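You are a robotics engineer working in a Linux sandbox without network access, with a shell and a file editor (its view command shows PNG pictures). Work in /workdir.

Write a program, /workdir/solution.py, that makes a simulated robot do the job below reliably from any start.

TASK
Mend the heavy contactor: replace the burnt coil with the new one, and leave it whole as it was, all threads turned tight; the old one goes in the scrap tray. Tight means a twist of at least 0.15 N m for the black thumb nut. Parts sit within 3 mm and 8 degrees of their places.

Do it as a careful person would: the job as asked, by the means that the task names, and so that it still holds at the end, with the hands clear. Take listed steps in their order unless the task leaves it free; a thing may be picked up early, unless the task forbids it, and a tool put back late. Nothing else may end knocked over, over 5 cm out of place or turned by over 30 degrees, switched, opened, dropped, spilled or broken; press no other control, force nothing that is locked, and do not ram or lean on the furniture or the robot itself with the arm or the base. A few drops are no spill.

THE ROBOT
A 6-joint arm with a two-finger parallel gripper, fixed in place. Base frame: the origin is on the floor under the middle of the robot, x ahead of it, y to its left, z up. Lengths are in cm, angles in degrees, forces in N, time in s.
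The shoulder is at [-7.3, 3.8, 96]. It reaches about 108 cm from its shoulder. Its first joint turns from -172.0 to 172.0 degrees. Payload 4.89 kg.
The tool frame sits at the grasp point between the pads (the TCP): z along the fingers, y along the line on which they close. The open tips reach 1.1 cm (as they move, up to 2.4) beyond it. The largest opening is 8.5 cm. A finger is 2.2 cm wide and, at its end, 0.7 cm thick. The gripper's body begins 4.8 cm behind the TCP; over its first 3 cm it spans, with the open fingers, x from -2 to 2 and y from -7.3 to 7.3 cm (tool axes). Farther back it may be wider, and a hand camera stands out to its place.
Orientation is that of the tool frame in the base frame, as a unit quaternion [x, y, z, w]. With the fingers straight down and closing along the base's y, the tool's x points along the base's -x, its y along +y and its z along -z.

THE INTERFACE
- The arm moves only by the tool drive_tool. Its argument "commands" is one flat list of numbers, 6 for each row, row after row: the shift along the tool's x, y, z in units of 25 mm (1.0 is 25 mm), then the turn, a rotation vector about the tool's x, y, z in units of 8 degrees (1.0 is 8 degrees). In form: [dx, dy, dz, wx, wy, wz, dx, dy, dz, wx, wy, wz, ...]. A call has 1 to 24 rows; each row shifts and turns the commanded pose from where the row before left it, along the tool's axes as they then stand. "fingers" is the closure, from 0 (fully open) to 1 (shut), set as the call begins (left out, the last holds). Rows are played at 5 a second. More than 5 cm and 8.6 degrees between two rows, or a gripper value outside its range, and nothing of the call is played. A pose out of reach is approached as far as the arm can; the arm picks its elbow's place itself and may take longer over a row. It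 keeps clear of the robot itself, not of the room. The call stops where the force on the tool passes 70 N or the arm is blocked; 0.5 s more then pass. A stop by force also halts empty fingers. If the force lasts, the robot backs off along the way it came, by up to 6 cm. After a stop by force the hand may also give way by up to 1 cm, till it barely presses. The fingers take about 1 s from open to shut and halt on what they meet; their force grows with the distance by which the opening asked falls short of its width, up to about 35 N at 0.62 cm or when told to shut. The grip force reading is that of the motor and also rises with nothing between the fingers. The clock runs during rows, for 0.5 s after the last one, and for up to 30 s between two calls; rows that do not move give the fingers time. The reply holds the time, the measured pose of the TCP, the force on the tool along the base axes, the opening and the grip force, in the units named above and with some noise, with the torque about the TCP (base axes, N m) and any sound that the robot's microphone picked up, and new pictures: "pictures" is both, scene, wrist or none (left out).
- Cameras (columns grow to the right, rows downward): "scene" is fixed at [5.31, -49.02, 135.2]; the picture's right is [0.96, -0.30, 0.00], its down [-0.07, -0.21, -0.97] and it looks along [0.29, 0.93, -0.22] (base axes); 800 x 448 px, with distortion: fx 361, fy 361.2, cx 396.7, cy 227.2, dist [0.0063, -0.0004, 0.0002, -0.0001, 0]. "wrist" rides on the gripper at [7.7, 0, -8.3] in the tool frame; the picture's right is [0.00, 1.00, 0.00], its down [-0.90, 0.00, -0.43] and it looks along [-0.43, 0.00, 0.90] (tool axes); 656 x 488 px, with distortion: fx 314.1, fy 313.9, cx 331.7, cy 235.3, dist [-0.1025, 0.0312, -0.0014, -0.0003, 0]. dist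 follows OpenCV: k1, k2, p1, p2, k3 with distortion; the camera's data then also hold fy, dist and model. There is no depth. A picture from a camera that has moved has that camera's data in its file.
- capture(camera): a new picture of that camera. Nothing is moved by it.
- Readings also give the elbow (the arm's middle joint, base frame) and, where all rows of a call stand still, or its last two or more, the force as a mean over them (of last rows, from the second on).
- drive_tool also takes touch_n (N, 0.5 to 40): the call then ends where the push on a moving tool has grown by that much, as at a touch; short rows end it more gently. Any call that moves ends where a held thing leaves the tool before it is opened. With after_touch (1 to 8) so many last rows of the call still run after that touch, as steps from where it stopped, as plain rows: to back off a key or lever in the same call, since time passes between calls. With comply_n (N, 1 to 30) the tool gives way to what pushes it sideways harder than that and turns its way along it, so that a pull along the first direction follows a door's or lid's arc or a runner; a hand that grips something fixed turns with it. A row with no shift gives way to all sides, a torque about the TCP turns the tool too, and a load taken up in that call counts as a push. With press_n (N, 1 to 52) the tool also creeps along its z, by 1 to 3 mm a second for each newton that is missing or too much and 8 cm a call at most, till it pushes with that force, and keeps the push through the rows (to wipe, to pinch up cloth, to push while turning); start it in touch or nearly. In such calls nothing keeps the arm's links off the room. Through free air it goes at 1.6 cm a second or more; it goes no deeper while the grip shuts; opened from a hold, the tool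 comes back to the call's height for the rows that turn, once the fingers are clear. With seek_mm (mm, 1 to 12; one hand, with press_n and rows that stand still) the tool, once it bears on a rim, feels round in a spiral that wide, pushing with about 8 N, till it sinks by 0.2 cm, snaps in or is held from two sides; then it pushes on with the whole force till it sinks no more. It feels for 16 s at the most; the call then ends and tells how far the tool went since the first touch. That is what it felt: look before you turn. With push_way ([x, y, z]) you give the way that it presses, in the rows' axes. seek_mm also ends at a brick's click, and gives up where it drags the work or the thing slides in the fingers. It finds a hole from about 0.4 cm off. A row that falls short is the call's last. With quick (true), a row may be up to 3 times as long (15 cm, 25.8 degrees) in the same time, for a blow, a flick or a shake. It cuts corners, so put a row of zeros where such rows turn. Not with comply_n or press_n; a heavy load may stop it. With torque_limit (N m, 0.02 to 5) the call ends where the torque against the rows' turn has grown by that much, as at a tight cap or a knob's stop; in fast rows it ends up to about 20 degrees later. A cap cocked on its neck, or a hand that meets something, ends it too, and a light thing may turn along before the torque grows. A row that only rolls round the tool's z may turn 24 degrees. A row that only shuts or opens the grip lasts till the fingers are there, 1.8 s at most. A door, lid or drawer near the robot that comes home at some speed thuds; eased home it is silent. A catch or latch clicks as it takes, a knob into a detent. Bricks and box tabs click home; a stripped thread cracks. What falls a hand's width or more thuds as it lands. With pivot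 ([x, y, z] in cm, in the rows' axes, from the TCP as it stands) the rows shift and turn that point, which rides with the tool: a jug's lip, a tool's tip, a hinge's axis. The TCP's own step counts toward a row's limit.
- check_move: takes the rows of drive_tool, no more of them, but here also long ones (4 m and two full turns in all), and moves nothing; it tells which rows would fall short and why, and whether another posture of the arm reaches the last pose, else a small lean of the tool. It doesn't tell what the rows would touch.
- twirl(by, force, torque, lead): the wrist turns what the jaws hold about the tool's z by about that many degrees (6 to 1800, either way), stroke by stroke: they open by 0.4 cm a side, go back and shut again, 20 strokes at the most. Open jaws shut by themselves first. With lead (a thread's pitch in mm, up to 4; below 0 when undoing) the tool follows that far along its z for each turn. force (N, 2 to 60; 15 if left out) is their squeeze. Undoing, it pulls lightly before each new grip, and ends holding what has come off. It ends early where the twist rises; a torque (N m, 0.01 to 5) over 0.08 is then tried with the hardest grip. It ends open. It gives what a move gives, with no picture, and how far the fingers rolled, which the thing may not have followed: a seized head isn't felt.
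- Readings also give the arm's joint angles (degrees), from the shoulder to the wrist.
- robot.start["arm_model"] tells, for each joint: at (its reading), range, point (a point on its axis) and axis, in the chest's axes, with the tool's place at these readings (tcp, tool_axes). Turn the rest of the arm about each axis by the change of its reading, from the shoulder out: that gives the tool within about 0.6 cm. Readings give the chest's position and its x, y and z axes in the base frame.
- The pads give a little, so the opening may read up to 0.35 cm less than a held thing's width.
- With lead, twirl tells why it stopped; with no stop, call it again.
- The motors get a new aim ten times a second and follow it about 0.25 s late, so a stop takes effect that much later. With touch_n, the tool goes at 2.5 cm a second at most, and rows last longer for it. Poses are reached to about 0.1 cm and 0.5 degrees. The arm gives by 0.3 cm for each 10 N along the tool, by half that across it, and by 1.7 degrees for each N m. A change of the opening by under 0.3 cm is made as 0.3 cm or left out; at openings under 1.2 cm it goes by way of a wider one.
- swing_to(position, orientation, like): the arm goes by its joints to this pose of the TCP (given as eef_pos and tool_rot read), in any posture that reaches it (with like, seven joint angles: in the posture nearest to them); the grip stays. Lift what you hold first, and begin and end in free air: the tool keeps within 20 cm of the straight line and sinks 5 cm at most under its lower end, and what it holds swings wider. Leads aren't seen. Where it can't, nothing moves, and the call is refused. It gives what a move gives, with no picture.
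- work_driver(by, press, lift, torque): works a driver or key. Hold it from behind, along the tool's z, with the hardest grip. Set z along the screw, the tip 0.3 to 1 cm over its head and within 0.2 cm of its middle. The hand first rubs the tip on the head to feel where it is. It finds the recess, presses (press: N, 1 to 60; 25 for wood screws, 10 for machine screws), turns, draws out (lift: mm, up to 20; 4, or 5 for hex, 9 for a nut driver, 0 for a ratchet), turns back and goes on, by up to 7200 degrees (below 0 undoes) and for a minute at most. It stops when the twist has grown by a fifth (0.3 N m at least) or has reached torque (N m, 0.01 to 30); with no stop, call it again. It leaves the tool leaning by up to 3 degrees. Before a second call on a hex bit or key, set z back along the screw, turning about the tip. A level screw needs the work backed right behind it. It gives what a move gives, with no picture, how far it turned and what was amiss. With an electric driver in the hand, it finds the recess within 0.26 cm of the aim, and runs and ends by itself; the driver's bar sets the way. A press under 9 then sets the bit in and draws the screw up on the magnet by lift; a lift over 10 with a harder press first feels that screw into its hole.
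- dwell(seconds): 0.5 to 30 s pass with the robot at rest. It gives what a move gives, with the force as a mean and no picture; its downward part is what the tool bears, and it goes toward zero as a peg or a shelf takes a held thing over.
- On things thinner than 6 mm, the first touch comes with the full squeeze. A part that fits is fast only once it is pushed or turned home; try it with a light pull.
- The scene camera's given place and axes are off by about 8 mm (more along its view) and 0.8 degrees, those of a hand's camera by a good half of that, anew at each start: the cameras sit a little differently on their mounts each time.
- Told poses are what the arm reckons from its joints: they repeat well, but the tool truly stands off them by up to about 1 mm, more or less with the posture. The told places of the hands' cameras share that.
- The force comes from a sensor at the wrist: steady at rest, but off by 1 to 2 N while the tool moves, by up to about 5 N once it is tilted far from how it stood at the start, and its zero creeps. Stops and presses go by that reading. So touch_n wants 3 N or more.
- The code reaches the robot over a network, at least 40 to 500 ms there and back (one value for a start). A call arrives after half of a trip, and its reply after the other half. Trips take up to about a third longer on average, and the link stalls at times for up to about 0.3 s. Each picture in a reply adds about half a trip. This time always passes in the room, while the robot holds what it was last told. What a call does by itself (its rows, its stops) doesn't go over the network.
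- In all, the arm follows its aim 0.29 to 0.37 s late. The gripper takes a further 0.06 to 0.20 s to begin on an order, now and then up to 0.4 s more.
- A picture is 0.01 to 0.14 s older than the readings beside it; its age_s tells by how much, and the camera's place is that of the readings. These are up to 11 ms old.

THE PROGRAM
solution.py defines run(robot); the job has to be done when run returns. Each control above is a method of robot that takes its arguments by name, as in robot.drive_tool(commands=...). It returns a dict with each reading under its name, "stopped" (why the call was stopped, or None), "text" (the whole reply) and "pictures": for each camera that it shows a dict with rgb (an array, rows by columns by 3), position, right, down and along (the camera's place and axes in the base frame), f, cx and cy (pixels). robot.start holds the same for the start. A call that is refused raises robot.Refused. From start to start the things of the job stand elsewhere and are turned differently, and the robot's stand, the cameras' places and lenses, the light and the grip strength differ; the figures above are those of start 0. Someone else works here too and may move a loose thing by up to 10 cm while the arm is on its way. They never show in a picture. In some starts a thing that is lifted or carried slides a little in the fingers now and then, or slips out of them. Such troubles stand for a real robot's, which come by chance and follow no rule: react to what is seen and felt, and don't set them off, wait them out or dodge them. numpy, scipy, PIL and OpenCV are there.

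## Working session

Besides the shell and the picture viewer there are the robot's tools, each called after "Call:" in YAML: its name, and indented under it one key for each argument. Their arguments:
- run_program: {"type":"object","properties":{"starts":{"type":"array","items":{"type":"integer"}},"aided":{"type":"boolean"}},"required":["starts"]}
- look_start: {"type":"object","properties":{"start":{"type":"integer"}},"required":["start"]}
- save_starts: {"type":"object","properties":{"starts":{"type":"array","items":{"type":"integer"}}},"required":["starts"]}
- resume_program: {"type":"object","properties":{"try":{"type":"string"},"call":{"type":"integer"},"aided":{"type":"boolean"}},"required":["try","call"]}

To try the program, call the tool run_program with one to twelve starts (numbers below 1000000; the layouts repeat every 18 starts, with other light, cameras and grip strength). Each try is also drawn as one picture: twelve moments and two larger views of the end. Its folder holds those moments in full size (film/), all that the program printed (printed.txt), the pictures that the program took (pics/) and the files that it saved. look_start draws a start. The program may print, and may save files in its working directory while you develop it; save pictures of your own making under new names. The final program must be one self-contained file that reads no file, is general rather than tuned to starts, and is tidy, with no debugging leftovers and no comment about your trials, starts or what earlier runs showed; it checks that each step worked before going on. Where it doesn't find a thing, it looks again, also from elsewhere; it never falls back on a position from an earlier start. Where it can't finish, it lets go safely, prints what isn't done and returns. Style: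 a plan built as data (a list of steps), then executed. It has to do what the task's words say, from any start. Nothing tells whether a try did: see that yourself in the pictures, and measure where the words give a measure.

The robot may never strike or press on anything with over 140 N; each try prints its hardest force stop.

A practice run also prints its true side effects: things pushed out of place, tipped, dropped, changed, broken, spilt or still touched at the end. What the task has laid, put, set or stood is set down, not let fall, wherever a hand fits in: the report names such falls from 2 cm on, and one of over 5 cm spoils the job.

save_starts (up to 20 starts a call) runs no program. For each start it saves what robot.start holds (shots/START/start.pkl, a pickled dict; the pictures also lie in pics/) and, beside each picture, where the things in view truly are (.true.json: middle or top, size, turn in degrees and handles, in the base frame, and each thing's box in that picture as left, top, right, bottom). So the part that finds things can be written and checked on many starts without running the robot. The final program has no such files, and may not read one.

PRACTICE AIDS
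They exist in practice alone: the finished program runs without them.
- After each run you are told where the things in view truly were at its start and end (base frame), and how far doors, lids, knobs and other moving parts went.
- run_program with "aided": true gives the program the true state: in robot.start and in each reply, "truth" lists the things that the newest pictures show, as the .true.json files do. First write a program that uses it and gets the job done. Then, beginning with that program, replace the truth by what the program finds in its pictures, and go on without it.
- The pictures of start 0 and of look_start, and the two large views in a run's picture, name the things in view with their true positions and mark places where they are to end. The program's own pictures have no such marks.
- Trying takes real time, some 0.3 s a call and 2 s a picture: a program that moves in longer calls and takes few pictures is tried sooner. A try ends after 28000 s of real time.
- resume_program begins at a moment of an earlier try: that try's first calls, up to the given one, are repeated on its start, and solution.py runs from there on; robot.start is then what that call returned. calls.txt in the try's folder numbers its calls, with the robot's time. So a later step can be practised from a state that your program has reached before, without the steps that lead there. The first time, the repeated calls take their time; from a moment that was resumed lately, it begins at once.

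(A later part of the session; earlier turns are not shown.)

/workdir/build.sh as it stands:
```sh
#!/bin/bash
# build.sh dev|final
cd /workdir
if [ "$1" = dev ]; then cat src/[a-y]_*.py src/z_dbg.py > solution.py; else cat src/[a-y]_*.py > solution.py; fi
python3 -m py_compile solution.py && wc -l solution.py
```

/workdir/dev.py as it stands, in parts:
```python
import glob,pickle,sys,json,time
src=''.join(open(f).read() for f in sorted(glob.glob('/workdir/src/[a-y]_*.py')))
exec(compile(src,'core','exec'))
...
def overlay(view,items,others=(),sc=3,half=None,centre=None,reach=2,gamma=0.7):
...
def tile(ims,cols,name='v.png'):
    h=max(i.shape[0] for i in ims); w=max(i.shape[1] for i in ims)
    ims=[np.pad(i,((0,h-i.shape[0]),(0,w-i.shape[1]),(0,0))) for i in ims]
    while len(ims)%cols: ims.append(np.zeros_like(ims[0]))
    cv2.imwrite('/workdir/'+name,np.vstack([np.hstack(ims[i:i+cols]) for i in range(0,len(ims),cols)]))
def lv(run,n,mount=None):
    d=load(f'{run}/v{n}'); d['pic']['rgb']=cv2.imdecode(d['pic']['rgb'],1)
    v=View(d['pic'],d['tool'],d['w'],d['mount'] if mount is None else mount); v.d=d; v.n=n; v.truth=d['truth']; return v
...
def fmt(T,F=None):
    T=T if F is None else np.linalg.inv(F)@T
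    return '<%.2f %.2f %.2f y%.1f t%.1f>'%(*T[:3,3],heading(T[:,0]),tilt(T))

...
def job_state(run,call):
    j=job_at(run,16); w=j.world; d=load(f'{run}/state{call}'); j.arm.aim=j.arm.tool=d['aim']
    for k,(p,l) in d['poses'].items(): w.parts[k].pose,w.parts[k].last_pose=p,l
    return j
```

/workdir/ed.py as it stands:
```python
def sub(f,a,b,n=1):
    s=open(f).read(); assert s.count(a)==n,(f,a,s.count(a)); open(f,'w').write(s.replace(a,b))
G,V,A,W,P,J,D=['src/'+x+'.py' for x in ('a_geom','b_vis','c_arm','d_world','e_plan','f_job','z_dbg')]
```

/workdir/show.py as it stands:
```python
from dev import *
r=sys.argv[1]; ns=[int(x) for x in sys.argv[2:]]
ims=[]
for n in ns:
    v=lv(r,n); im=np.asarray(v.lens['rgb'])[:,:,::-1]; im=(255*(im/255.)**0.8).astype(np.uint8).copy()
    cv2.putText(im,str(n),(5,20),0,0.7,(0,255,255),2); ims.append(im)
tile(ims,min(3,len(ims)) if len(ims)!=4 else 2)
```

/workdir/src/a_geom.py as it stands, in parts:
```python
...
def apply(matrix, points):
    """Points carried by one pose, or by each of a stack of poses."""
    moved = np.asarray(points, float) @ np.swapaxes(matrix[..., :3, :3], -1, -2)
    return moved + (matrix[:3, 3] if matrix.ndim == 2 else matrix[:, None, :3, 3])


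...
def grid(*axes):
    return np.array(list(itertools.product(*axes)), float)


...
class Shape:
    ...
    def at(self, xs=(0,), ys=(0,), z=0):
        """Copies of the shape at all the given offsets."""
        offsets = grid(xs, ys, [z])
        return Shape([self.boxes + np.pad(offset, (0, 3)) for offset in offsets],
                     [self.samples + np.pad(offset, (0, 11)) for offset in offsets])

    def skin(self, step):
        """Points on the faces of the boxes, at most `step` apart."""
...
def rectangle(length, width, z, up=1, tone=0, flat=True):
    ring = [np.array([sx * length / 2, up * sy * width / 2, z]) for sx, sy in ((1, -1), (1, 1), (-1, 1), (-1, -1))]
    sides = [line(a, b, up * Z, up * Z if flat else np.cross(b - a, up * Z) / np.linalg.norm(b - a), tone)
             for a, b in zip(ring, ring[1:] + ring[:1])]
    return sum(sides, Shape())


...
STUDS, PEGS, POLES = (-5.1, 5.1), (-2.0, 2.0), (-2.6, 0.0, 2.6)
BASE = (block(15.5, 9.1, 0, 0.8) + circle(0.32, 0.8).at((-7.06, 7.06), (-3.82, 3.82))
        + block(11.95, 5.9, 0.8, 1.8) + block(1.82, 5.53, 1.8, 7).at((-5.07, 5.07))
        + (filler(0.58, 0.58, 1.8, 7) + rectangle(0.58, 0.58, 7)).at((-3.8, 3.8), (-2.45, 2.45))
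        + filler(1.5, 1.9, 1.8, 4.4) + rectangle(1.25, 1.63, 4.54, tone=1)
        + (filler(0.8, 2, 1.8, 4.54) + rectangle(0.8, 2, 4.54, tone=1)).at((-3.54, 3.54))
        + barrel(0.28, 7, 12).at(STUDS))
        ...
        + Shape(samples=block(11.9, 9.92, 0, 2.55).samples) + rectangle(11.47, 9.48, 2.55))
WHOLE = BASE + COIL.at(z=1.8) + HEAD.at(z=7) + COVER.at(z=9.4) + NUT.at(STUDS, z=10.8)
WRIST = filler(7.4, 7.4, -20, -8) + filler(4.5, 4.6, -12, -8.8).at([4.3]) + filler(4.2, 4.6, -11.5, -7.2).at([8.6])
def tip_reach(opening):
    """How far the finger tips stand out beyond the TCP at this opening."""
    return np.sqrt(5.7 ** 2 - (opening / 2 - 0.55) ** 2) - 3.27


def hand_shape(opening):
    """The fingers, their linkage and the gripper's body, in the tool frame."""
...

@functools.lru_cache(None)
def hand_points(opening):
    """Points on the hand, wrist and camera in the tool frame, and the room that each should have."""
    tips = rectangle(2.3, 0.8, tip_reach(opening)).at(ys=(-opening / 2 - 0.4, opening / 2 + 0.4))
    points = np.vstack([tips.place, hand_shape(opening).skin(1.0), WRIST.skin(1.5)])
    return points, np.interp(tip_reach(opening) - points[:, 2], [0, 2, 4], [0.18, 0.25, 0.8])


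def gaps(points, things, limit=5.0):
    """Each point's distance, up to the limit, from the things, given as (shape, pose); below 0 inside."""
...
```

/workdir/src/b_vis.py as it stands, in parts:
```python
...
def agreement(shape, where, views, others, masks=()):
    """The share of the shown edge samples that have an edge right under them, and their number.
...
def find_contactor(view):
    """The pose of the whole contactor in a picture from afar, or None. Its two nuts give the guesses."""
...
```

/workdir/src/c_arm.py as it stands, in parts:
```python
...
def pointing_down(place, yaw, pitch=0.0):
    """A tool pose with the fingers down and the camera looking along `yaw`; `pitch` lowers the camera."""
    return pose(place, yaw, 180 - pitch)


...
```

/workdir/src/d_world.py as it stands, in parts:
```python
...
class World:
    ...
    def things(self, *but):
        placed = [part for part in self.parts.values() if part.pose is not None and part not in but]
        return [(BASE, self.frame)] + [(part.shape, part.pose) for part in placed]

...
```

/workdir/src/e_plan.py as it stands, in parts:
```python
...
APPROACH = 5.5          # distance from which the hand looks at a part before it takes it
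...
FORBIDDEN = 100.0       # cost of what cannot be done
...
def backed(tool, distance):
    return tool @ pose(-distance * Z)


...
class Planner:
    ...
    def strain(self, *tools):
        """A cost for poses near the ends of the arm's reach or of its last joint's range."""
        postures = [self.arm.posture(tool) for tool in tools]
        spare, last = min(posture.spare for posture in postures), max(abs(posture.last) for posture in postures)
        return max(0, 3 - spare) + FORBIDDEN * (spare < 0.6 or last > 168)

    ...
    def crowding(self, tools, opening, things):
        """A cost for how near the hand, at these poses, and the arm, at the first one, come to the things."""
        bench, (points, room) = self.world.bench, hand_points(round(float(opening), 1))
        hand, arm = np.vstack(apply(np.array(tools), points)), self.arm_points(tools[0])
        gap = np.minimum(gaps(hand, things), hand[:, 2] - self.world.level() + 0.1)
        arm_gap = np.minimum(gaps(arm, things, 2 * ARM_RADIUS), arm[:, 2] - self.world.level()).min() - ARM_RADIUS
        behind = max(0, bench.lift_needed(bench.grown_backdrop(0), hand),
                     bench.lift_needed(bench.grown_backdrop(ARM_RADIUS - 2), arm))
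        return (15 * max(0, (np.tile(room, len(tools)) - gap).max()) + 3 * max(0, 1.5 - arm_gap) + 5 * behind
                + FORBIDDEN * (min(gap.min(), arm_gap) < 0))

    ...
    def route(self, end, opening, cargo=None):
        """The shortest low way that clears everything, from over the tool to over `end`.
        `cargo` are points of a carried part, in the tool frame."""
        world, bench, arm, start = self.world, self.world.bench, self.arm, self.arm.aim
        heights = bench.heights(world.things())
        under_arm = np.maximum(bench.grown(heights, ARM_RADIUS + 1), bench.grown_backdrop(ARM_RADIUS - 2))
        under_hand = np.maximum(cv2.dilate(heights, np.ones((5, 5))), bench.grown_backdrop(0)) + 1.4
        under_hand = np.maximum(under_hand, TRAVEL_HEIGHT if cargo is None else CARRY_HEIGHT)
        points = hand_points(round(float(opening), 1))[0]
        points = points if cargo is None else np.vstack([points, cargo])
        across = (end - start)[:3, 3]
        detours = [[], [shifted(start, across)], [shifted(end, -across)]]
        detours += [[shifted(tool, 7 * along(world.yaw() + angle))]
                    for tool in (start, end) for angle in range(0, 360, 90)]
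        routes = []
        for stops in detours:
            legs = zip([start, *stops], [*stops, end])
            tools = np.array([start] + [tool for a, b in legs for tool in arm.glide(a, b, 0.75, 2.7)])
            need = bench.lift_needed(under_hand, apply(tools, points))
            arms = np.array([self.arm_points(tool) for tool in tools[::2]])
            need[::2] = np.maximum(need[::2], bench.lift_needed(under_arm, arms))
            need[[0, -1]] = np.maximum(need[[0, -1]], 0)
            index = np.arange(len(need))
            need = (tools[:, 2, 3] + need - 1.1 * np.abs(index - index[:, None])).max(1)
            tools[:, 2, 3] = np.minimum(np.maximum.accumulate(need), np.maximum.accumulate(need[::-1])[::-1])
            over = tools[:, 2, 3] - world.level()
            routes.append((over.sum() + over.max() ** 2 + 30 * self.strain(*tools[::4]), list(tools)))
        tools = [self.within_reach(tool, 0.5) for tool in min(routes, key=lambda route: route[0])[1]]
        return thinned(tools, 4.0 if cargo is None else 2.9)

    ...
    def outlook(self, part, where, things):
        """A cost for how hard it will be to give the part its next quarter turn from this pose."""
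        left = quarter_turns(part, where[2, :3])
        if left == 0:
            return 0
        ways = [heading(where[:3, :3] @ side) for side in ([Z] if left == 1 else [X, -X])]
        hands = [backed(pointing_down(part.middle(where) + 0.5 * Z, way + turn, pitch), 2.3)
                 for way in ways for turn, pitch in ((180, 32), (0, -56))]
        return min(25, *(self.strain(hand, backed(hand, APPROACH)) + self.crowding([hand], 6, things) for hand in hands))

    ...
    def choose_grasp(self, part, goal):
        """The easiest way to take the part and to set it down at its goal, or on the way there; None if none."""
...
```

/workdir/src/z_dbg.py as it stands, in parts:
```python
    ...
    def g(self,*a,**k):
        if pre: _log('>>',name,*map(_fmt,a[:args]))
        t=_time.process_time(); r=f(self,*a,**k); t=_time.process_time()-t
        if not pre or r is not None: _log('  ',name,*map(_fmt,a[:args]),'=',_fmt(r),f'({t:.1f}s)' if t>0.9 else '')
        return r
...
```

View /workdir/runs/019_start505/film.png

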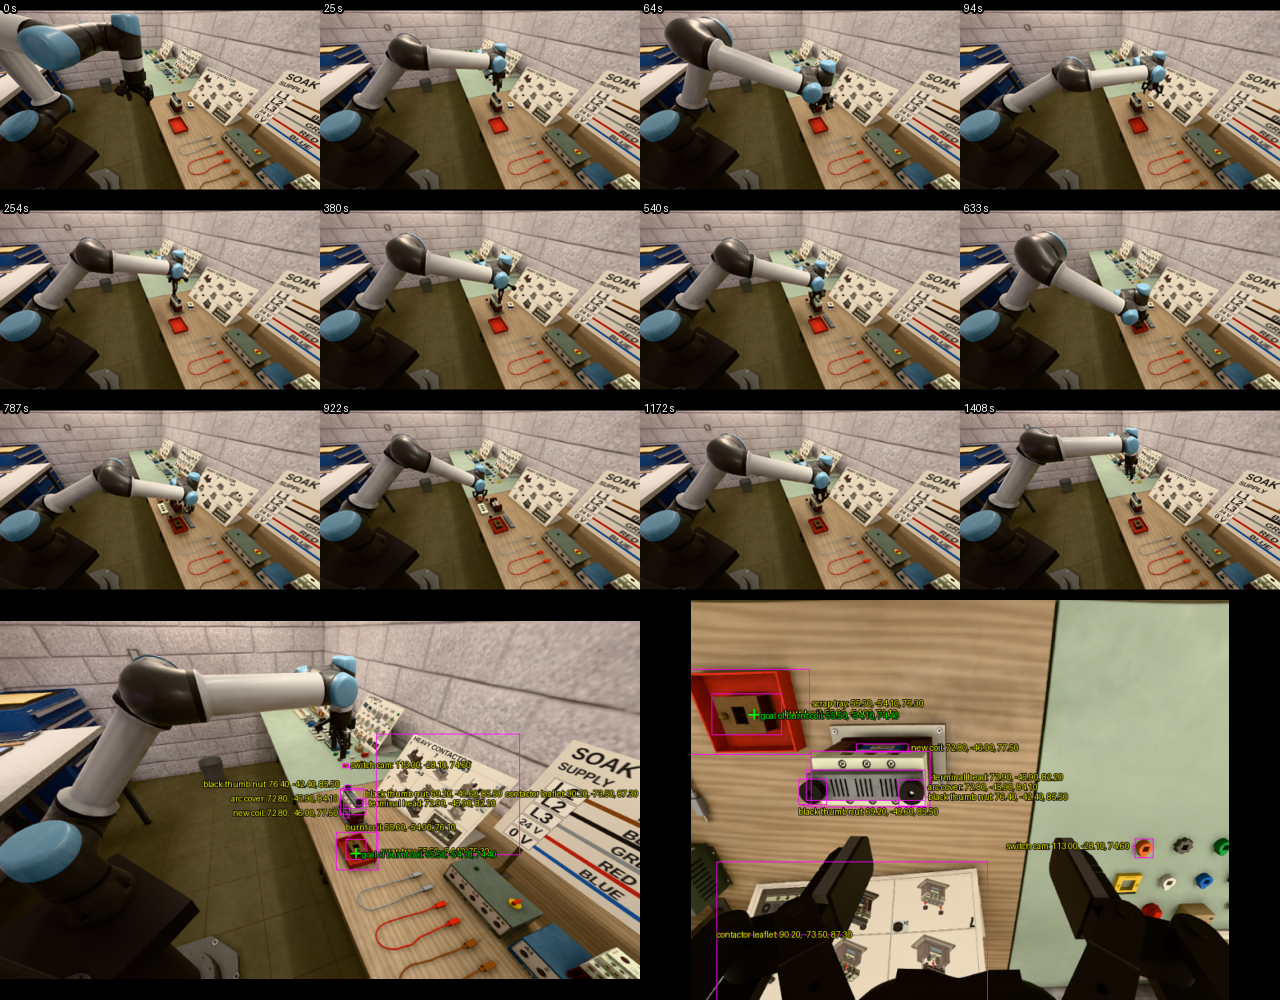

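```bash
cd /workdir && awk '$1>660 && $1<880' runs/019_start505/log.txt | grep -vE 'locate|inspect' | cut -c1-190; sed -n 112,122p runs/019_start505/calls.txt | cut -c1-260; python3 show.py 019_start505 44 46 51 56
```

```text
  660.6    shift new coil <8.01 10.07 0.00 y-180 t0> seat call 106
  660.6    choose_grasp new coil seat = Grasp(<8.01 10.07 2.55 y-180 t180> w4.6 o6.2 -> <0.00 0.00 1.80 y180 t0> seat) 
  664.1    fit_level new coil <8.01 10.07 0.00 y-180 t0> v40 = [<8.05 10.05 0.00 y-180 t0> 0.88] 
  667.9    fit_level new coil <8.05 10.05 0.00 y-180 t0> v41 = [<8.00 10.08 0.00 y-180 t0> 0.82] 
  669.4    pick new coil = True 
  671.7    ! call 110 stopped in row 9: the held thing left the tool <0.06 6.71 10.05 y-180 t180> w 3.72
  671.7    carry <0.00 0.00 1.80 y180 t0> = False 
  671.7 >> put_aside
  674.4 >> search new coil
  696.1    search new coil = True (11.4s)
  696.1    shift new coil <6.77 7.22 0.00 y176 t0> seat call 116
  696.1    choose_grasp new coil seat = Grasp(<6.77 7.22 2.32 y-94 t180> w5.8 o7.4 -> <12.00 10.00 0.00 y180 t0> bench) (1.1s)
  705.6    fit_level new coil <6.77 7.22 0.00 y176 t0> v46 = [<6.78 7.26 0.00 y176 t0> 0.91] 
  710.7    pick new coil = False 
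  710.7 >> search new coil
  734.2    search new coil = True (11.7s)
  734.2    shift new coil <6.74 7.23 0.00 y176 t0> seat call 125
  734.2    choose_grasp new coil seat = Grasp(<6.74 7.23 2.32 y-94 t180> w5.8 o7.4 -> <12.00 10.00 0.00 y180 t0> bench) (1.5s)
  744.8    fit_level new coil <6.74 7.23 0.00 y176 t0> v51 = [<6.75 7.24 0.00 y176 t0> 0.91] 
  750.0    pick new coil = False 
  750.0 >> search new coil
  774.1    search new coil = True (11.4s)
  774.1    shift new coil <6.75 7.23 0.00 y176 t0> seat call 134
  774.1    choose_grasp new coil seat = Grasp(<6.75 7.23 2.32 y-94 t180> w5.8 o7.4 -> <12.00 10.00 0.00 y180 t0> bench) (1.3s)
  783.7    fit_level new coil <6.75 7.23 0.00 y176 t0> v56 = [<6.77 7.25 0.00 y176 t0> 0.87] 
  788.7    pick new coil = False 
  788.7 >> search new coil
  812.7    search new coil = True (11.7s)
  812.7    shift new coil <6.75 7.20 0.00 y176 t0> seat call 143
  812.7    choose_grasp new coil seat = None (1.3s)
  812.7    choose_slide new coil = [<6.75 7.20 5.93 y15 t180> <7.78 11.07 5.93 y15 t180>] 
  829.4 >> search new coil
  853.5    search new coil = True (11.9s)
  853.5    shift new coil <7.74 10.57 0.00 y177 t0> seat call 152
  853.5    choose_grasp new coil seat = Grasp(<7.74 10.57 2.55 y177 t180> w4.6 o6.2 -> <0.00 0.00 1.80 y180 t0> seat) 
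  860.5    fit_level new coil <7.74 10.57 0.00 y177 t0> v66 = [<7.74 10.57 0.00 y177 t0> 0.88] 
  864.4    fit_level new coil <7.74 10.57 0.00 y177 t0> v67 = [<7.71 10.58 0.00 y177 t0> 0.83] 
  866.1    pick new coil = True 
  869.0    carry <0.00 0.00 1.80 y180 t0> = True 
  873.5      feel_down True short -0.00 slide 0.00 xy [ 0.01 -0.05] F [0.4, 0.5, -0.2] w 4.6
  873.5    set_down <0.00 0.00 1.80 y180 t0> seat = True 
  876.2    fit_level new coil <0.02 0.05 1.80 y180 t0> v68 = [<0.06 0.05 1.80 y180 t0> 0.95] 
  876.2 >> fit right spring
  876.2    shift right spring <7.95 -12.05 0.00 y0 t0> seat call 159
  876.2    choose_grasp right spring seat = Grasp(<7.95 -12.05 2.68 y180 t180> w1.5 o3.1 -> <2.00 0.00 4.60 y0 t0> seat) 
112 674.4 s drive_tool
113 677.8 s drive_tool
114 681.8 s drive_tool
115 691.1 s drive_tool
116 696.1 s drive_tool
117 705.6 s drive_tool
118 709.4 s drive_tool
119 710.7 s drive_tool
120 712.1 s drive_tool
121 714.4 s drive_tool
122 718.4 s drive_tool
```

View /workdir/v.png

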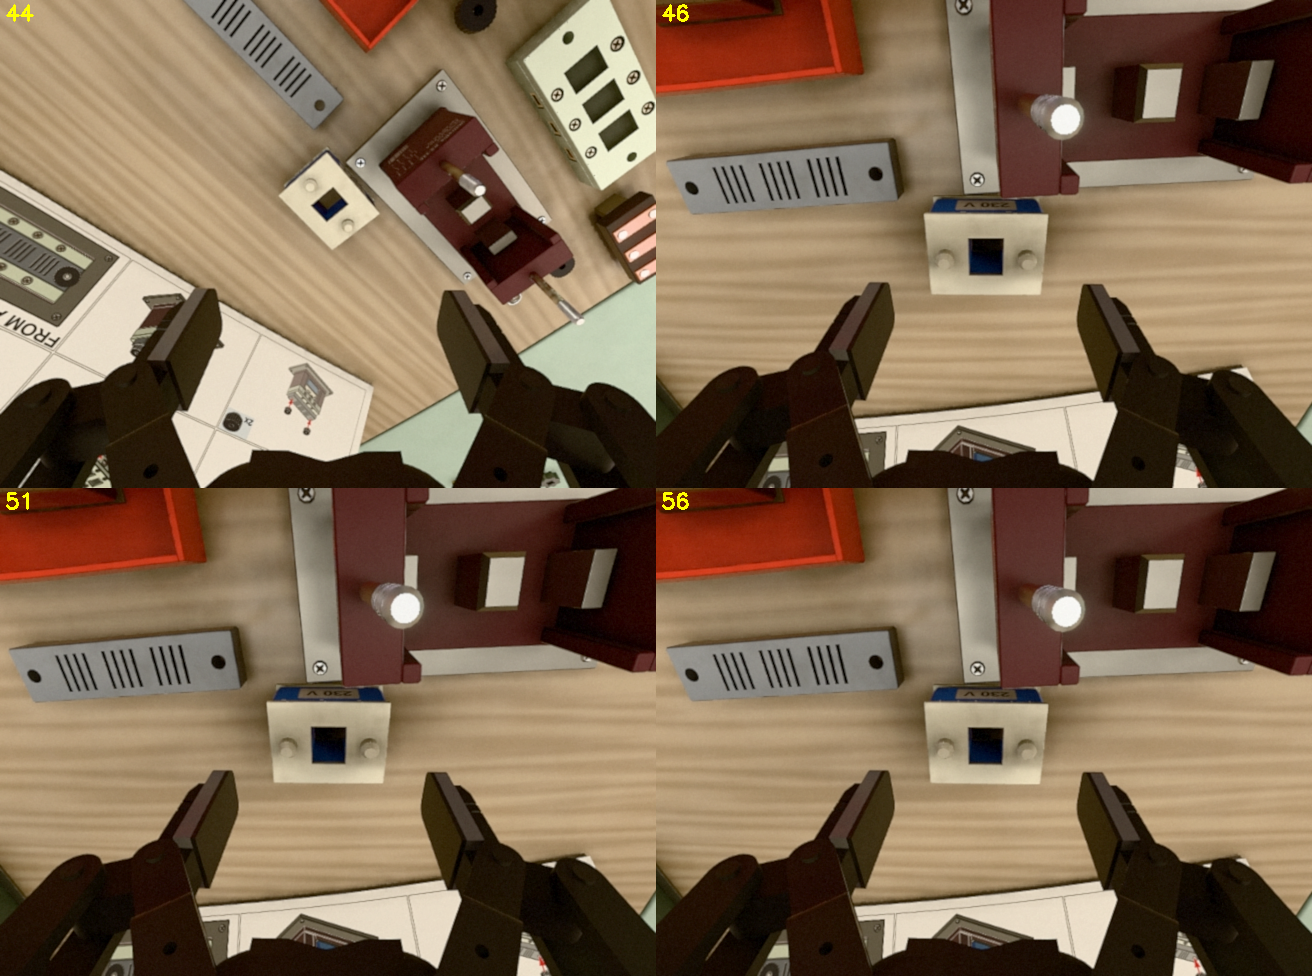

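```bash
cd /workdir && cat > t38.py <<'EOF'
from dev import *
j=job_state('019_start505',116); w=j.world; p=w.parts['new coil']
tool=w.frame@pointing_down((6.77,7.22,2.32),-94+180)
for yaw in (-94,86):
    tool=w.frame@pointing_down((6.77,7.22,2.32),yaw)
    studs=apply(w.frame,grid(STUDS,[0],np.arange(7,12.1,.5)))
    pts,room=hand_points(7.4)[:2]
    print(fmt(tool,w.frame),'hand points -> things %.2f'%gaps(apply(tool,pts),w.things(p)).min(),' stud axis -> hand boxes %.2f'%gaps(studs,[(hand_shape(7.4)+WRIST,tool)]).min())
t=time.time(); g=j.planner.choose_grasp(p,'seat'); print(g and (fmt(g.tool,w.frame),g.goal,g.width),time.time()-t)
EOF
python3 t38.py
```

```text
<6.77 7.22 2.32 y86.0 t180.0> hand points -> things 1.20  stud axis -> hand boxes 3.62
<6.77 7.22 2.32 y-94.0 t180.0> hand points -> things 0.31  stud axis -> hand boxes -0.82
('<6.77 7.22 2.32 y-93.8 t180.0>', 'bench', np.float64(5.8)) 1.1764318943023682
```

```bash
cd /workdir && python3 - <<'EOF'
from ed import *
sub(G,'''@functools.lru_cache(None)
def hand_points(opening):
    """Points on the hand, wrist and camera in the tool frame, and the room that each should have."""
    tips = rectangle(2.3, 0.8, tip_reach(opening)).at(ys=(-opening / 2 - 0.4, opening / 2 + 0.4))
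    points = np.vstack([tips.place, hand_shape(opening).skin(1.0), WRIST.skin(1.5)])
    return points, np.interp(tip_reach(opening) - points[:, 2], [0, 2, 4], [0.18, 0.25, 0.8])
''','''@functools.lru_cache(None)
def hand_model(opening):
    """The hand, wrist and camera in the tool frame: points on them, the room that each should have, their shape."""
    tips = rectangle(2.3, 0.8, tip_reach(opening)).at(ys=(-opening / 2 - 0.4, opening / 2 + 0.4))
    points = np.vstack([tips.place, hand_shape(opening).skin(1.0), WRIST.skin(1.5)])
    room = np.interp(tip_reach(opening) - points[:, 2], [0, 2, 4], [0.18, 0.25, 0.8])
    return points, room, hand_shape(opening) + WRIST
''')
sub(G,"""WHOLE = BASE""","""STUD_AXES = grid(STUDS, [0], range(7, 13))
WHOLE = BASE""")
sub(P,'''        """A cost for how near the hand, at these poses, and the arm, at the first one, come to the things."""
        bench, (points, room) = self.world.bench, hand_points(round(float(opening), 1))
''','''        """A cost for how near the hand, at these poses, and the arm, at the first one, come to the things.
        The studs are thin enough to pass between the hand's points, so they are tested against its shape."""
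        bench, (points, room, shape) = self.world.bench, hand_model(round(float(opening), 1))
''')
sub(P,'''        behind = max(0,''','''        stud_gap = gaps(apply(self.world.frame, STUD_AXES), [(shape, tool) for tool in tools]).min() - 0.3
        behind = max(0,''')
sub(P,'''        return (15 * max(0, (np.tile(room, len(tools)) - gap).max()) + 3 * max(0, 1.5 - arm_gap) + 5 * behind
                + FORBIDDEN * (min(gap.min(), arm_gap) < 0))''','''        return (15 * max(0, (np.tile(room, len(tools)) - gap).max(), 0.5 - stud_gap) + 3 * max(0, 1.5 - arm_gap)
                + 5 * behind + FORBIDDEN * (min(gap.min(), arm_gap, stud_gap) < 0))''')
sub(P,"points = hand_points(round","points = hand_model(round")
sub(P,'''        return min(25, *(self.strain(hand, backed(hand, APPROACH)) + self.crowding([hand], 6, things) for hand in hands))''',
'''        costs = [self.strain(hand, backed(hand, APPROACH)) + self.crowding([hand], 6, things) for hand in hands]
        return min(25, *costs)''')
EOF
grep -n hand_points src/*.py t9.py t27.py; sed -i 's/hand_points/hand_model/' t38.py; python3 t38.py; cat t9.py; cat t27.py
```

```text
<6.77 7.22 2.32 y86.0 t180.0> hand points -> things 1.20  stud axis -> hand boxes 3.62
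<6.77 7.22 2.32 y-94.0 t180.0> hand points -> things 0.31  stud axis -> hand boxes -0.82
None 1.4614732265472412
from dev import *
def first_shift(r):
    for n in range(10,20):
        j=job_at(r,n)
        if j.world.parts['new coil'].pose is not None: return j
if __name__=='__main__':
  for r in sys.argv[1:]:
    j=first_shift(r); w=j.world; P=j.planner; F=w.frame; print(r, 'tray',fmt(w.tray.pose,F),'coil',fmt(w.parts['new coil'].pose,F))
    for act,name in PLAN:
      goal={'take_out':'bench','scrap':'tray','fit':'seat'}.get(act)
      p=w.parts.get(name)
      while goal and not w.has_arrived(p,goal):
        t0=time.time(); g=P.choose_grasp(p,goal); t1=time.time()
        path=P.route(backed(g.tool,5.5),g.opening); t2=time.time()
        j.arm.aim=g.tool; hold=np.linalg.inv(g.tool)@p.pose; p.placed(None)
        path=P.route(g.target@np.linalg.inv(hold),g.width,apply(hold,p.skin)); t3=time.time()
        print(f'{name:14}',fmt(g.tool,F),'o%.1f'%g.opening,fmt(g.target,F),g.goal,'z',' '.join('%.0f'%(p.bottom(t@hold)-w.level()) for t in path),'t %.1f %.1f %.1f'%(t1-t0,t2-t1,t3-t2))
        j.arm.aim=shifted(g.target@np.linalg.inv(hold),6*Z); p.placed(g.target); j.arm.opening=g.width+.8
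from t9 import *
def sim(j,p,goal,limit=6,out=None):
    w,P=j.world,j.planner; n=0
    while not w.has_arrived(p,goal):
        if n>=limit: return -2
        g=P.choose_grasp(p,goal); n+=1
        if g is None:
            try: a,b=P.choose_slide(p)
            except Unfinished: return -1
            p.placed(shifted(p.pose,(b-a)[:3,3])); out.append('SLIDE%s'%np.round(w.frame[:3,:2].T@(b-a)[:3,3],1)); continue
        j.arm.aim=g.tool; hold=np.linalg.inv(g.tool)@p.pose; p.last_pose=p.pose
        rel=g.target@np.linalg.inv(hold)
        if out is not None: out.append('%.0f>%.0f:t%.0f'%(180-tilt(g.tool),180-tilt(rel),tilt(g.target)))
        j.arm.aim=shifted(rel,6*Z); p.placed(g.target); j.arm.opening=g.width+.8
    return n
if __name__=='__main__':
  rng=np.random.default_rng(int(sys.argv[1]))
  for r in sys.argv[2:]:
    j=first_shift(r); w=j.world; F=w.frame
    for act,name in PLAN:
        if act=='fit': break
        goal={'take_out':'bench','scrap':'tray'}.get(act)
        if goal: sim(j,w.parts[name],goal)
    for act,name in PLAN:
        if act!='fit': continue
        p=w.parts[name]; home=p.pose
        for k in range(3):
            while True:
                pitch,roll=p.attitudes[rng.integers(len(p.attitudes))]
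                T=F@pose([rng.uniform(-18,24),rng.uniform(-16,15),0],rng.uniform(0,360),pitch,roll); T=shifted(T,(w.level()-p.bottom(T))*Z)
                sk=apply(T,p.skin)
                if gaps(sk,w.things(p)).min()>0.05 and w.bench.read(w.bench.to_rim,sk).min()>0: break
            p.placed(T); o=[]; t=time.time(); n=sim(j,p,'seat',out=o)
            print(r[4:],name,fmt(T,F),(pitch,roll),'gap %.1f'%gaps(sk,w.things(p)).min(),'n',n,*o,'%.1fs'%(time.time()-t),flush=True)
        p.placed(w.seat(p))
```

```bash
cd /workdir && sed "s#/workdir/src/\[a-y\]#/workdir/old/src_v5/[a-y]#" dev.py > dev_old.py && sed 's/from dev import/from dev_old import/' t9.py > t9_old.py && R=$(ls runs | grep ^019_) && (python3 t9.py $R | sed 's/ t [0-9. ]*$//' > o1.txt & python3 t9_old.py $R | sed 's/ t [0-9. ]*$//' > o2.txt; wait); wc -l o1.txt o2.txt; diff o1.txt o2.txt | head -20; head -18 o1.txt | cut -c1-150
```

```text
  205 o1.txt
  205 o2.txt
  410 total
019_start500 tray <2.01 11.98 0.00 y177.4 t0.0> coil <20.25 1.87 0.00 y-131.5 t0.0>
left nut       <-5.10 0.00 13.44 y-0.0 t180.0> o4.0 <-11.00 -8.00 0.00 y0.0 t0.0> bench z 13 13 12 10 8 5 4
right nut      <5.10 0.00 13.44 y-0.0 t180.0> o4.0 <21.00 -6.00 0.00 y0.0 t0.0> bench z 13 13 11 9 7 4 4 4 4 4
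arc cover      <-0.00 0.00 12.00 y-0.0 t180.0> o4.6 <15.00 -12.00 0.00 y0.0 t0.0> bench z 13 13 13 11 11 8 6 4 4 4
terminal head  <-0.00 0.00 9.22 y-0.0 t180.0> o7.2 <-0.00 -11.00 0.00 y0.0 t0.0> bench z 13 13 12 10 8 6 4 4
magnet carrier <-0.00 0.00 8.04 y-0.0 t180.0> o5.6 <14.00 -5.00 0.00 y0.0 t0.0> bench z 13 13 13 13 12 11 9 6 5
left spring    <-2.00 0.00 7.28 y-0.0 t180.0> o3.1 <-12.00 4.00 0.00 y0.0 t0.0> bench z 9 9 9 9 9 7 5 4
right spring   <2.00 0.00 7.28 y-0.0 t180.0> o3.1 <11.00 1.00 0.00 y0.0 t0.0> bench z 12 13 13 12 10 8
burnt coil     <-0.00 0.00 4.35 y-0.0 t180.0> o6.2 <2.01 11.98 0.40 y-2.6 t0.0> tray z 8 8 8 7 5 4 4
new coil       <20.25 1.87 2.55 y48.5 t180.0> o6.2 <-0.00 0.00 1.80 y180.0 t0.0> seat z 4 4 4 4 5 7 8 10 9 9 8 8 8
right spring   <11.00 1.00 2.68 y-0.0 t180.0> o3.1 <2.00 0.00 4.60 y0.0 t0.0> seat z 8 10 12 13 13 12
left spring    <-12.00 4.00 2.68 y-0.0 t180.0> o3.1 <-2.00 0.00 4.60 y0.0 t0.0> seat z 4 5 7 9 9 9 9 9
magnet carrier <14.00 -5.00 2.64 y-0.0 t180.0> o5.6 <-0.00 0.00 5.40 y0.0 t0.0> seat z 5 8 10 12 12 13 13 13 13
terminal head  <-0.00 -11.00 2.22 y-0.0 t180.0> o7.2 <-0.00 0.00 7.00 y0.0 t0.0> seat z 4 5 7 9 11 13 13 13
arc cover      <15.00 -12.00 2.60 y-0.0 t180.0> o4.6 <-0.00 0.00 9.40 y0.0 t0.0> seat z 4 4 4 6 8 11 11 13 13 13
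right nut      <21.00 -6.00 2.64 y-0.0 t180.0> o4.0 <5.10 0.00 11.40 y0.0 t0.0> seat z 4 4 4 4 5 7 9 11 13 13
left nut       <-11.00 -8.00 2.64 y-0.0 t180.0> o4.0 <-5.10 0.00 11.40 y0.0 t0.0> seat z 4 5 8 10 12 13 13
019_start501 tray <18.01 -6.48 0.00 y-180.0 t0.0> coil <17.40 5.43 0.00 y131.8 t0.0>
```

```bash
cd /workdir && cp cfg_drop.json cfg.json && ./build.sh dev
```

```text
1758 solution.py
```

Call:
run_program:
  starts: [600,601,602,603,604,605,606,607,608,609]
  aided: true

```text
start 600: the program ran to its end; ended at 44 s after 11 calls; force stops 0; side effects: none; picture: runs/020_start600/film.png
truly, at the start (base frame, cm): new coil middle [54.0, 71.4, 75.7], turned 73.0 degrees; terminal head middle [46.0, 65.8, 82.2], turned -45.0 degrees; arc cover middle [46.0, 65.8, 84.1], turned -45.0 degrees; black thumb nut middle [42.4, 69.4, 85.5], turned -45.0 degrees; black thumb nut middle [49.6, 62.2, 85.5], turned -45.0 degrees; burnt coil middle [46.0, 65.8, 77.5], turned -45.0 degrees; scrap tray top [54.1, 48.4, 74.4], turned 135.0 degrees; scrap tray middle [54.1, 48.4, 75.3], turned -45.0 degrees
truly, at the end (base frame, cm): new coil middle [54.0, 71.4, 75.7], turned 73.0 degrees; terminal head middle [46.0, 65.8, 82.2], turned -45.0 degrees; arc cover middle [46.0, 65.8, 84.1], turned -45.0 degrees; black thumb nut middle [42.4, 69.4, 85.5], turned -45.0 degrees; black thumb nut middle [49.6, 62.2, 85.5], turned -45.0 degrees; burnt coil middle [46.0, 65.8, 77.5], turned -45.0 degrees; scrap tray top [54.1, 48.4, 74.4], turned 135.0 degrees; scrap tray middle [54.1, 48.4, 75.3], turned -45.0 degrees; contactor leaflet middle [75.9, 79.1, 87.3], turned -56.0 degrees; grey plug middle [74.9, 48.4, 74.6], turned -45.0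 degrees; grey lead middle [67.5, 37.7, 74.3]; grey plug middle [78.3, 45.0, 74.6], turned -45.0 degrees
Stopped at "measure contactor": the contactor does not look as it should.
Not done: measure contactor; take_out left nut; take_out right nut; take_out arc cover; take_out terminal head; take_out magnet carrier; take_out left spring; take_out right spring; scrap burnt coil; fit new coil; fit right spring; fit left spring; fit magnet carrier; fit terminal head; fit arc cover; fit right nut; tighten right nut; fit left nut; tighten left nut; check contactor

start 601: the program ran to its end; ended at 826 s after 129 calls; force stops 0; side effects: hc spring on the floor; picture: runs/020_start601/film.png
truly, at the start (base frame, cm): new coil middle [73.9, -20.0, 75.7], turned 52.0 degrees; terminal head middle [64.0, -11.0, 82.2], turned -90.0 degrees; arc cover middle [64.0, -11.0, 84.1], turned -90.0 degrees; black thumb nut middle [64.0, -5.9, 85.5], turned -90.0 degrees; black thumb nut middle [64.0, -16.1, 85.5], turned -90.0 degrees; burnt coil middle [64.0, -11.0, 77.5], turned -90.0 degrees; scrap tray top [57.5, -29.0, 74.4], turned 90.0 degrees
truly, at the end (base frame, cm): new coil middle [73.9, -20.0, 75.7], turned 52.0 degrees; return spring middle [63.9, 1.0, 75.1], turned -90.0 degrees; return spring middle [18.4, -21.6, 0.8], turned 59.0 degrees; magnet carrier middle [68.0, -28.0, 75.4], turned -90.0 degrees; terminal head middle [75.0, -7.0, 75.2], turned -90.0 degrees; arc cover middle [53.0, -11.0, 74.7], turned -90.0 degrees; black thumb nut middle [56.0, 0.0, 74.7], turned -90.0 degrees; black thumb nut middle [74.0, -30.0, 74.7], turned -172.0 degrees; burnt coil middle [64.0, -11.0, 77.5], turned -90.0 degrees; scrap tray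 top [57.4, -29.0, 74.4], turned 89.0 degrees; grey lead middle [59.4, -46.1, 74.3]; grey plug middle [72.2, -43.7, 74.6], turned -90.0 degrees; grey plug middle [72.2, -48.5, 74.6], turned -90.0 degrees; red plug middle [72.2, -53.9, 74.6], turned -90.0 degrees; red lead middle [59.4, -56.3, 74.3]; scrap tray middle [57.4, -29.0, 75.3], turned -91.0 degrees
Stopped at "take_out right spring": the part is nowhere to be seen.
Not done: take_out right spring; scrap burnt coil; fit new coil; fit right spring; fit left spring; fit magnet carrier; fit terminal head; fit arc cover; fit right nut; tighten right nut; fit left nut; tighten left nut; check contactor

start 602: the program ran to its end; ended at 1556 s after 243 calls; force stops 0; side effects: none; picture: runs/020_start602/film.png
truly, at the start (base frame, cm): new coil middle [41.9, -77.9, 75.7], turned 86.0 degrees; terminal head middle [44.5, -60.1, 82.2], turned -135.0 degrees; arc cover middle [44.5, -60.1, 84.1], turned -135.0 degrees; black thumb nut middle [48.2, -56.5, 85.5], turned -135.0 degrees; black thumb nut middle [40.9, -63.7, 85.5], turned -135.0 degrees; burnt coil middle [44.5, -60.1, 77.5], turned -135.0 degrees; scrap tray top [28.7, -72.7, 74.4], turned 134.0 degrees; scrap tray middle [28.7, -72.7, 75.3], turned -46.0 degrees
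truly, at the end (base frame, cm): new coil middle [44.5, -60.2, 77.5], turned 45.0 degrees; terminal head middle [44.6, -60.2, 82.2], turned -135.0 degrees; arc cover middle [44.5, -60.2, 84.1], turned -135.0 degrees; black thumb nut middle [48.2, -56.5, 85.5], turned -132.0 degrees; black thumb nut middle [40.9, -63.7, 85.5], turned 9.0 degrees; burnt coil middle [28.7, -72.6, 76.1], turned -136.0 degrees; scrap tray top [28.7, -72.7, 74.4], turned 134.0 degrees; scrap tray middle [28.7, -72.7, 75.3], turned -46.0 degrees; contactor leaflet middle [60.2, -87.4, 87.3], turned -145.0 degrees; switch cam middle [84.7, -42.3, 74.6], turned -135.0 degrees
The coil is replaced and the contactor is whole and tight again.

start 603: the program ran to its end; ended at 1638 s after 271 calls; force stops 0; side effects: none; picture: runs/020_start603/film.png
truly, at the start (base frame, cm): new coil middle [80.2, -19.1, 75.7], turned 117.0 degrees; terminal head middle [69.0, -16.0, 82.2], turned -90.0 degrees; arc cover middle [69.0, -16.0, 84.1], turned -90.0 degrees; black thumb nut middle [69.0, -10.9, 85.5], turned -90.0 degrees; black thumb nut middle [69.0, -21.1, 85.5], turned -90.0 degrees; burnt coil middle [69.0, -16.0, 77.5], turned -90.0 degrees; scrap tray top [62.5, -34.0, 74.4], turned 90.0 degrees; scrap tray middle [62.5, -34.0, 75.3], turned -90.0 degrees; grey lead middle [64.4, -51.1, 74.3]; grey plug middle [77.2, -48.7, 74.6], turned -90.0 degrees; red lead middle [64.4, -61.3, 74.3]
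truly, at the end (base frame, cm): new coil middle [69.1, -15.9, 77.5], turned 90.0 degrees; terminal head middle [68.9, -16.1, 82.2], turned -90.0 degrees; arc cover middle [69.0, -16.0, 84.1], turned -90.0 degrees; black thumb nut middle [69.0, -21.1, 85.5], turned -82.0 degrees; burnt coil middle [62.6, -34.0, 76.1], turned -90.0 degrees; scrap tray top [62.5, -34.0, 74.4], turned 90.0 degrees; grey plug middle [77.2, -48.7, 74.6], turned -90.0 degrees; grey plug middle [77.2, -53.5, 74.6], turned -90.0 degrees; grey lead middle [64.4, -51.1, 74.3]; red plug middle [77.2, -58.9, 74.6], turned -90.0 degrees; red plug middle [77.2, -63.7, 74.6], turned -90.0 degrees; red lead middle [64.4, -61.3, 74.3]; scrap tray middle [62.5, -34.0, 75.3], turned -90.0 degrees; brown plug middle [77.2, -69.1, 74.6], turned -90.0 degrees; brown lead middle [64.4, -71.5, 74.3]; brown plug middle [77.2, -73.9, 74.6], turned -90.0 degrees
Stopped at "fit left nut": the part is nowhere to be seen.
Not done: fit left nut; tighten left nut; check contactor

start 604: the program ran to its end; ended at 1773 s after 322 calls; force stops 0; side effects: none; picture: runs/020_start604/film.png
truly, at the start (base frame, cm): new coil middle [75.7, -50.0, 75.7], turned -111.0 degrees; return spring middle [60.1, -51.6, 79.7], turned -135.0 degrees; return spring middle [57.3, -54.4, 79.7], turned -135.0 degrees; terminal head middle [58.7, -53.0, 82.2], turned -135.0 degrees; arc cover middle [58.7, -53.0, 84.1], turned -135.0 degrees; black thumb nut middle [62.3, -49.4, 85.5], turned -135.0 degrees; black thumb nut middle [55.1, -56.6, 85.5], turned -135.0 degrees; burnt coil middle [58.7, -53.0, 77.5], turned -135.0 degrees; scrap tray top [46.4, -68.6, 74.4], turned -46.0 degrees
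truly, at the end (base frame, cm): new coil middle [58.7, -53.1, 77.5], turned 45.0 degrees; magnet carrier middle [58.7, -53.1, 80.8], turned -135.0 degrees; terminal head middle [58.8, -53.0, 82.2], turned -135.0 degrees; arc cover middle [58.8, -53.1, 84.1], turned -135.0 degrees; black thumb nut middle [62.3, -49.4, 85.5], turned -64.0 degrees; black thumb nut middle [55.1, -56.6, 85.5], turned -147.0 degrees; burnt coil middle [46.4, -68.6, 76.1], turned -136.0 degrees; scrap tray top [46.4, -68.6, 74.4], turned -46.0 degrees; scrap tray middle [46.4, -68.6, 75.3], turned 134.0 degrees; contactor leaflet middle [74.5, -80.4, 87.3], turned -150.0 degrees; switch cam middle [98.9, -35.2, 74.6], turned -135.0 degrees
The coil is replaced and the contactor is whole and tight again.

start 605: the program ran to its end; ended at 1552 s after 239 calls; force stops 0; side effects: none; picture: runs/020_start605/film.png
truly, at the start (base frame, cm): new coil middle [17.9, 54.0, 75.7], turned -56.0 degrees; terminal head middle [21.0, 64.0, 82.2], turned 0.0 degrees; arc cover middle [21.0, 64.0, 84.1], turned 0.0 degrees; black thumb nut middle [15.9, 64.0, 85.5], turned 0.0 degrees; black thumb nut middle [26.1, 64.0, 85.5], turned 0.0 degrees; burnt coil middle [21.0, 64.0, 77.5], turned 0.0 degrees; scrap tray top [33.8, 74.0, 74.4], turned 26.0 degrees
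truly, at the end (base frame, cm): new coil middle [20.9, 64.0, 77.5], turned 0.0 degrees; terminal head middle [20.9, 64.0, 82.2], turned 0.0 degrees; arc cover middle [21.0, 64.0, 84.1], turned 0.0 degrees; black thumb nut middle [15.9, 64.0, 85.5], turned 22.0 degrees; black thumb nut middle [26.1, 64.0, 85.5], turned -15.0 degrees; burnt coil middle [33.7, 74.0, 76.1], turned -19.0 degrees; scrap tray top [33.8, 74.0, 74.4], turned 26.0 degrees; scrap tray middle [33.8, 74.0, 75.3], turned -154.0 degrees; contactor leaflet middle [25.4, 95.9, 87.3], turned -4.0 degrees; switch cam middle [-20.0, 79.8, 74.6], turned 0.0 degrees
The coil is replaced and the contactor is whole and tight again.

start 606: the program ran to its end; ended at 1495 s after 249 calls; force stops 0; side effects: none; picture: runs/020_start606/film.png
truly, at the start (base frame, cm): new coil middle [64.8, 40.4, 75.7], turned -75.0 degrees; terminal head middle [38.9, 51.6, 82.2], turned -45.0 degrees; arc cover middle [38.9, 51.6, 84.1], turned -45.0 degrees; black thumb nut middle [35.3, 55.2, 85.5], turned -45.0 degrees; black thumb nut middle [42.5, 48.0, 85.5], turned -45.0 degrees; burnt coil middle [38.9, 51.6, 77.5], turned -45.0 degrees; scrap tray top [47.0, 34.3, 74.4], turned 135.0 degrees; grey lead middle [60.5, 23.5, 74.3]; red lead middle [67.7, 16.3, 74.3]; grey plug middle [71.2, 30.9, 74.6], turned -45.0 degrees; red plug middle [75.0, 27.1, 74.6], turned -45.0 degrees; grey plug middle [67.8, 34.3, 74.6], turned -45.0 degrees; brown lead middle [74.9, 9.1, 74.3]; red plug middle [78.4, 23.7, 74.6], turned -45.0 degrees; scrap tray middle [47.0, 34.3, 75.3], turned -45.0 degrees; brown plug middle [82.2, 19.9, 74.6], turned -45.0 degrees
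truly, at the end (base frame, cm): new coil middle [38.9, 51.6, 77.5], turned -45.0 degrees; terminal head middle [38.9, 51.7, 82.2], turned -45.0 degrees; arc cover middle [38.9, 51.6, 84.1], turned -45.0 degrees; black thumb nut middle [35.3, 55.2, 85.5], turned -101.0 degrees; black thumb nut middle [42.5, 48.0, 85.5], turned -60.0 degrees; burnt coil middle [47.0, 34.2, 76.1], turned -45.0 degrees; scrap tray top [47.0, 34.3, 74.4], turned 135.0 degrees; scrap tray middle [47.0, 34.3, 75.3], turned -45.0 degrees; contactor leaflet middle [68.1, 66.0, 87.3], turned -49.0 degrees; switch cam middle [21.1, 91.8, 74.6], turned -45.0 degrees
The coil is replaced and the contactor is whole and tight again.

start 607: the program ran to its end; ended at 1591 s after 258 calls; force stops 0; side effects: none; picture: runs/020_start607/film.png
truly, at the start (base frame, cm): new coil middle [47.5, 67.9, 75.7], turned 32.0 degrees; terminal head middle [31.8, 65.8, 82.2], turned -45.0 degrees; arc cover middle [31.8, 65.8, 84.1], turned -45.0 degrees; black thumb nut middle [28.2, 69.4, 85.5], turned -45.0 degrees; black thumb nut middle [35.4, 62.2, 85.5], turned -45.0 degrees; burnt coil middle [31.8, 65.8, 77.5], turned -45.0 degrees; scrap tray top [41.4, 52.8, 74.4], turned 180.0 degrees; red lead middle [60.6, 30.5, 74.3]; grey lead middle [53.4, 37.7, 74.3]; brown lead middle [67.8, 23.3, 74.3]; red plug middle [68.0, 41.2, 74.6], turned -45.0 degrees; grey plug middle [64.1, 45.0, 74.6], turned -45.0 degrees; red plug middle [71.3, 37.8, 74.6], turned -45.0 degrees; grey plug middle [60.7, 48.4, 74.6], turned -45.0 degrees; brown plug middle [75.2, 34.0, 74.6], turned -45.0 degrees; scrap tray middle [41.4, 52.8, 75.3], turned 0.0 degrees
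truly, at the end (base frame, cm): new coil middle [31.9, 65.8, 77.5], turned -45.0 degrees; terminal head middle [31.8, 65.8, 82.2], turned -45.0 degrees; arc cover middle [31.7, 65.8, 84.1], turned -45.0 degrees; black thumb nut middle [28.2, 69.4, 85.5], turned 173.0 degrees; black thumb nut middle [35.4, 62.2, 85.5], turned 131.0 degrees; burnt coil middle [41.4, 52.8, 76.1], turned -45.0 degrees; scrap tray top [41.4, 52.8, 74.4], turned 180.0 degrees; scrap tray middle [41.4, 52.8, 75.3], turned 0.0 degrees; contactor leaflet middle [57.8, 87.1, 87.3], turned -48.0 degrees; switch cam middle [14.0, 105.9, 74.6], turned -45.0 degrees
The coil is replaced and the contactor is whole and tight again.

start 608: the program ran to its end; ended at 1782 s after 306 calls; force stops 0; side effects: none; picture: runs/020_start608/film.png
truly, at the start (base frame, cm): new coil middle [75.8, 38.6, 75.7], turned 4.0 degrees; terminal head middle [60.1, 51.6, 82.2], turned -45.0 degrees; arc cover middle [60.1, 51.6, 84.1], turned -45.0 degrees; black thumb nut middle [56.5, 55.2, 85.5], turned -45.0 degrees; black thumb nut middle [63.7, 48.0, 85.5], turned -45.0 degrees; burnt coil middle [60.1, 51.6, 77.5], turned -45.0 degrees; grey lead middle [81.7, 23.5, 74.3]
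truly, at the end (base frame, cm): new coil middle [60.2, 51.6, 77.5], turned -45.0 degrees; terminal head middle [60.2, 51.6, 82.2], turned -45.0 degrees; arc cover middle [60.2, 51.6, 84.1], turned -45.0 degrees; black thumb nut middle [56.5, 55.2, 85.5], turned 143.0 degrees; black thumb nut middle [63.7, 48.0, 85.5], turned -78.0 degrees; burnt coil middle [70.1, 58.7, 76.1], turned -48.0 degrees; scrap tray top [70.0, 58.7, 74.4], turned -48.0 degrees; scrap tray middle [70.0, 58.7, 75.3], turned 132.0 degrees; contactor leaflet middle [85.8, 71.3, 87.3], turned -37.0 degrees; switch cam middle [42.3, 91.8, 74.6], turned -45.0 degrees
The coil is replaced and the contactor is whole and tight again.

start 609: the program ran to its end; ended at 1653 s after 312 calls; force stops 0; side effects: none; picture: runs/020_start609/film.png
truly, at the start (base frame, cm): new coil middle [69.4, -48.4, 75.7], turned -138.0 degrees; terminal head middle [64.0, -31.0, 82.2], turned -90.0 degrees; arc cover middle [64.0, -31.0, 84.1], turned -90.0 degrees; black thumb nut middle [64.0, -25.9, 85.5], turned -90.0 degrees; black thumb nut middle [64.0, -36.1, 85.5], turned -90.0 degrees; burnt coil middle [64.0, -31.0, 77.5], turned -90.0 degrees; scrap tray top [57.5, -49.0, 74.4], turned 90.0 degrees
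truly, at the end (base frame, cm): new coil middle [64.0, -31.0, 77.5], turned 90.0 degrees; terminal head middle [63.9, -31.0, 82.2], turned -90.0 degrees; arc cover middle [63.9, -31.0, 84.1], turned -90.0 degrees; black thumb nut middle [64.0, -25.9, 85.5], turned 94.0 degrees; black thumb nut middle [64.0, -36.1, 85.5], turned 96.0 degrees; burnt coil middle [57.4, -49.1, 76.1], turned -90.0 degrees; scrap tray top [57.6, -48.9, 74.4], turned 90.0 degrees; contactor leaflet middle [90.5, -37.9, 87.3], turned -84.0 degrees; scrap tray middle [57.6, -48.9, 75.3], turned -90.0 degrees; switch cam middle [79.8, 10.0, 74.6], turned -90.0 degrees
The coil is replaced and the contactor is whole and tight again.
```

```bash
cd /workdir && rm -f cfg.json && cat runs/020_start600/log.txt | cut -c1-200; ls runs/020_start600; cat > t39.py <<'EOF'
from dev import *
r='020_start600'
n=len(glob.glob(f'runs/{r}/v*.pkl'))
V=[lv(r,i) for i in range(n)]
ims=[]
for v in V:
    F=v.d['frame']
    if F is None:
        F=find_contactor(v); print(v.n,'find',None if F is None else (fmt(F),agreement(WHOLE,F,[v],[])))
    if F is not None: ims.append(overlay(v,[(WHOLE,F)],sc=1.5,half=(140,110)))
tile(ims,3)
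EOF
python3 t39.py
```

```text
    0.0 >> find contactor
    5.3 >> measure contactor
   44.1 END frame [46.36 65.38 72.22] -45.06 mount [-0.02 -1.02  0.47  0.32  0.16 -0.06]
calls.txt
film
film.png
log.txt
pics
printed.txt
solution.py
v0.pkl
v1.pkl
v2.pkl
v3.pkl
v4.pkl
v5.pkl
v6.pkl
0 find ('<47.34 65.74 73.36 y-44.3 t0.0>', (np.float64(0.6767832975098063), 1623))
```

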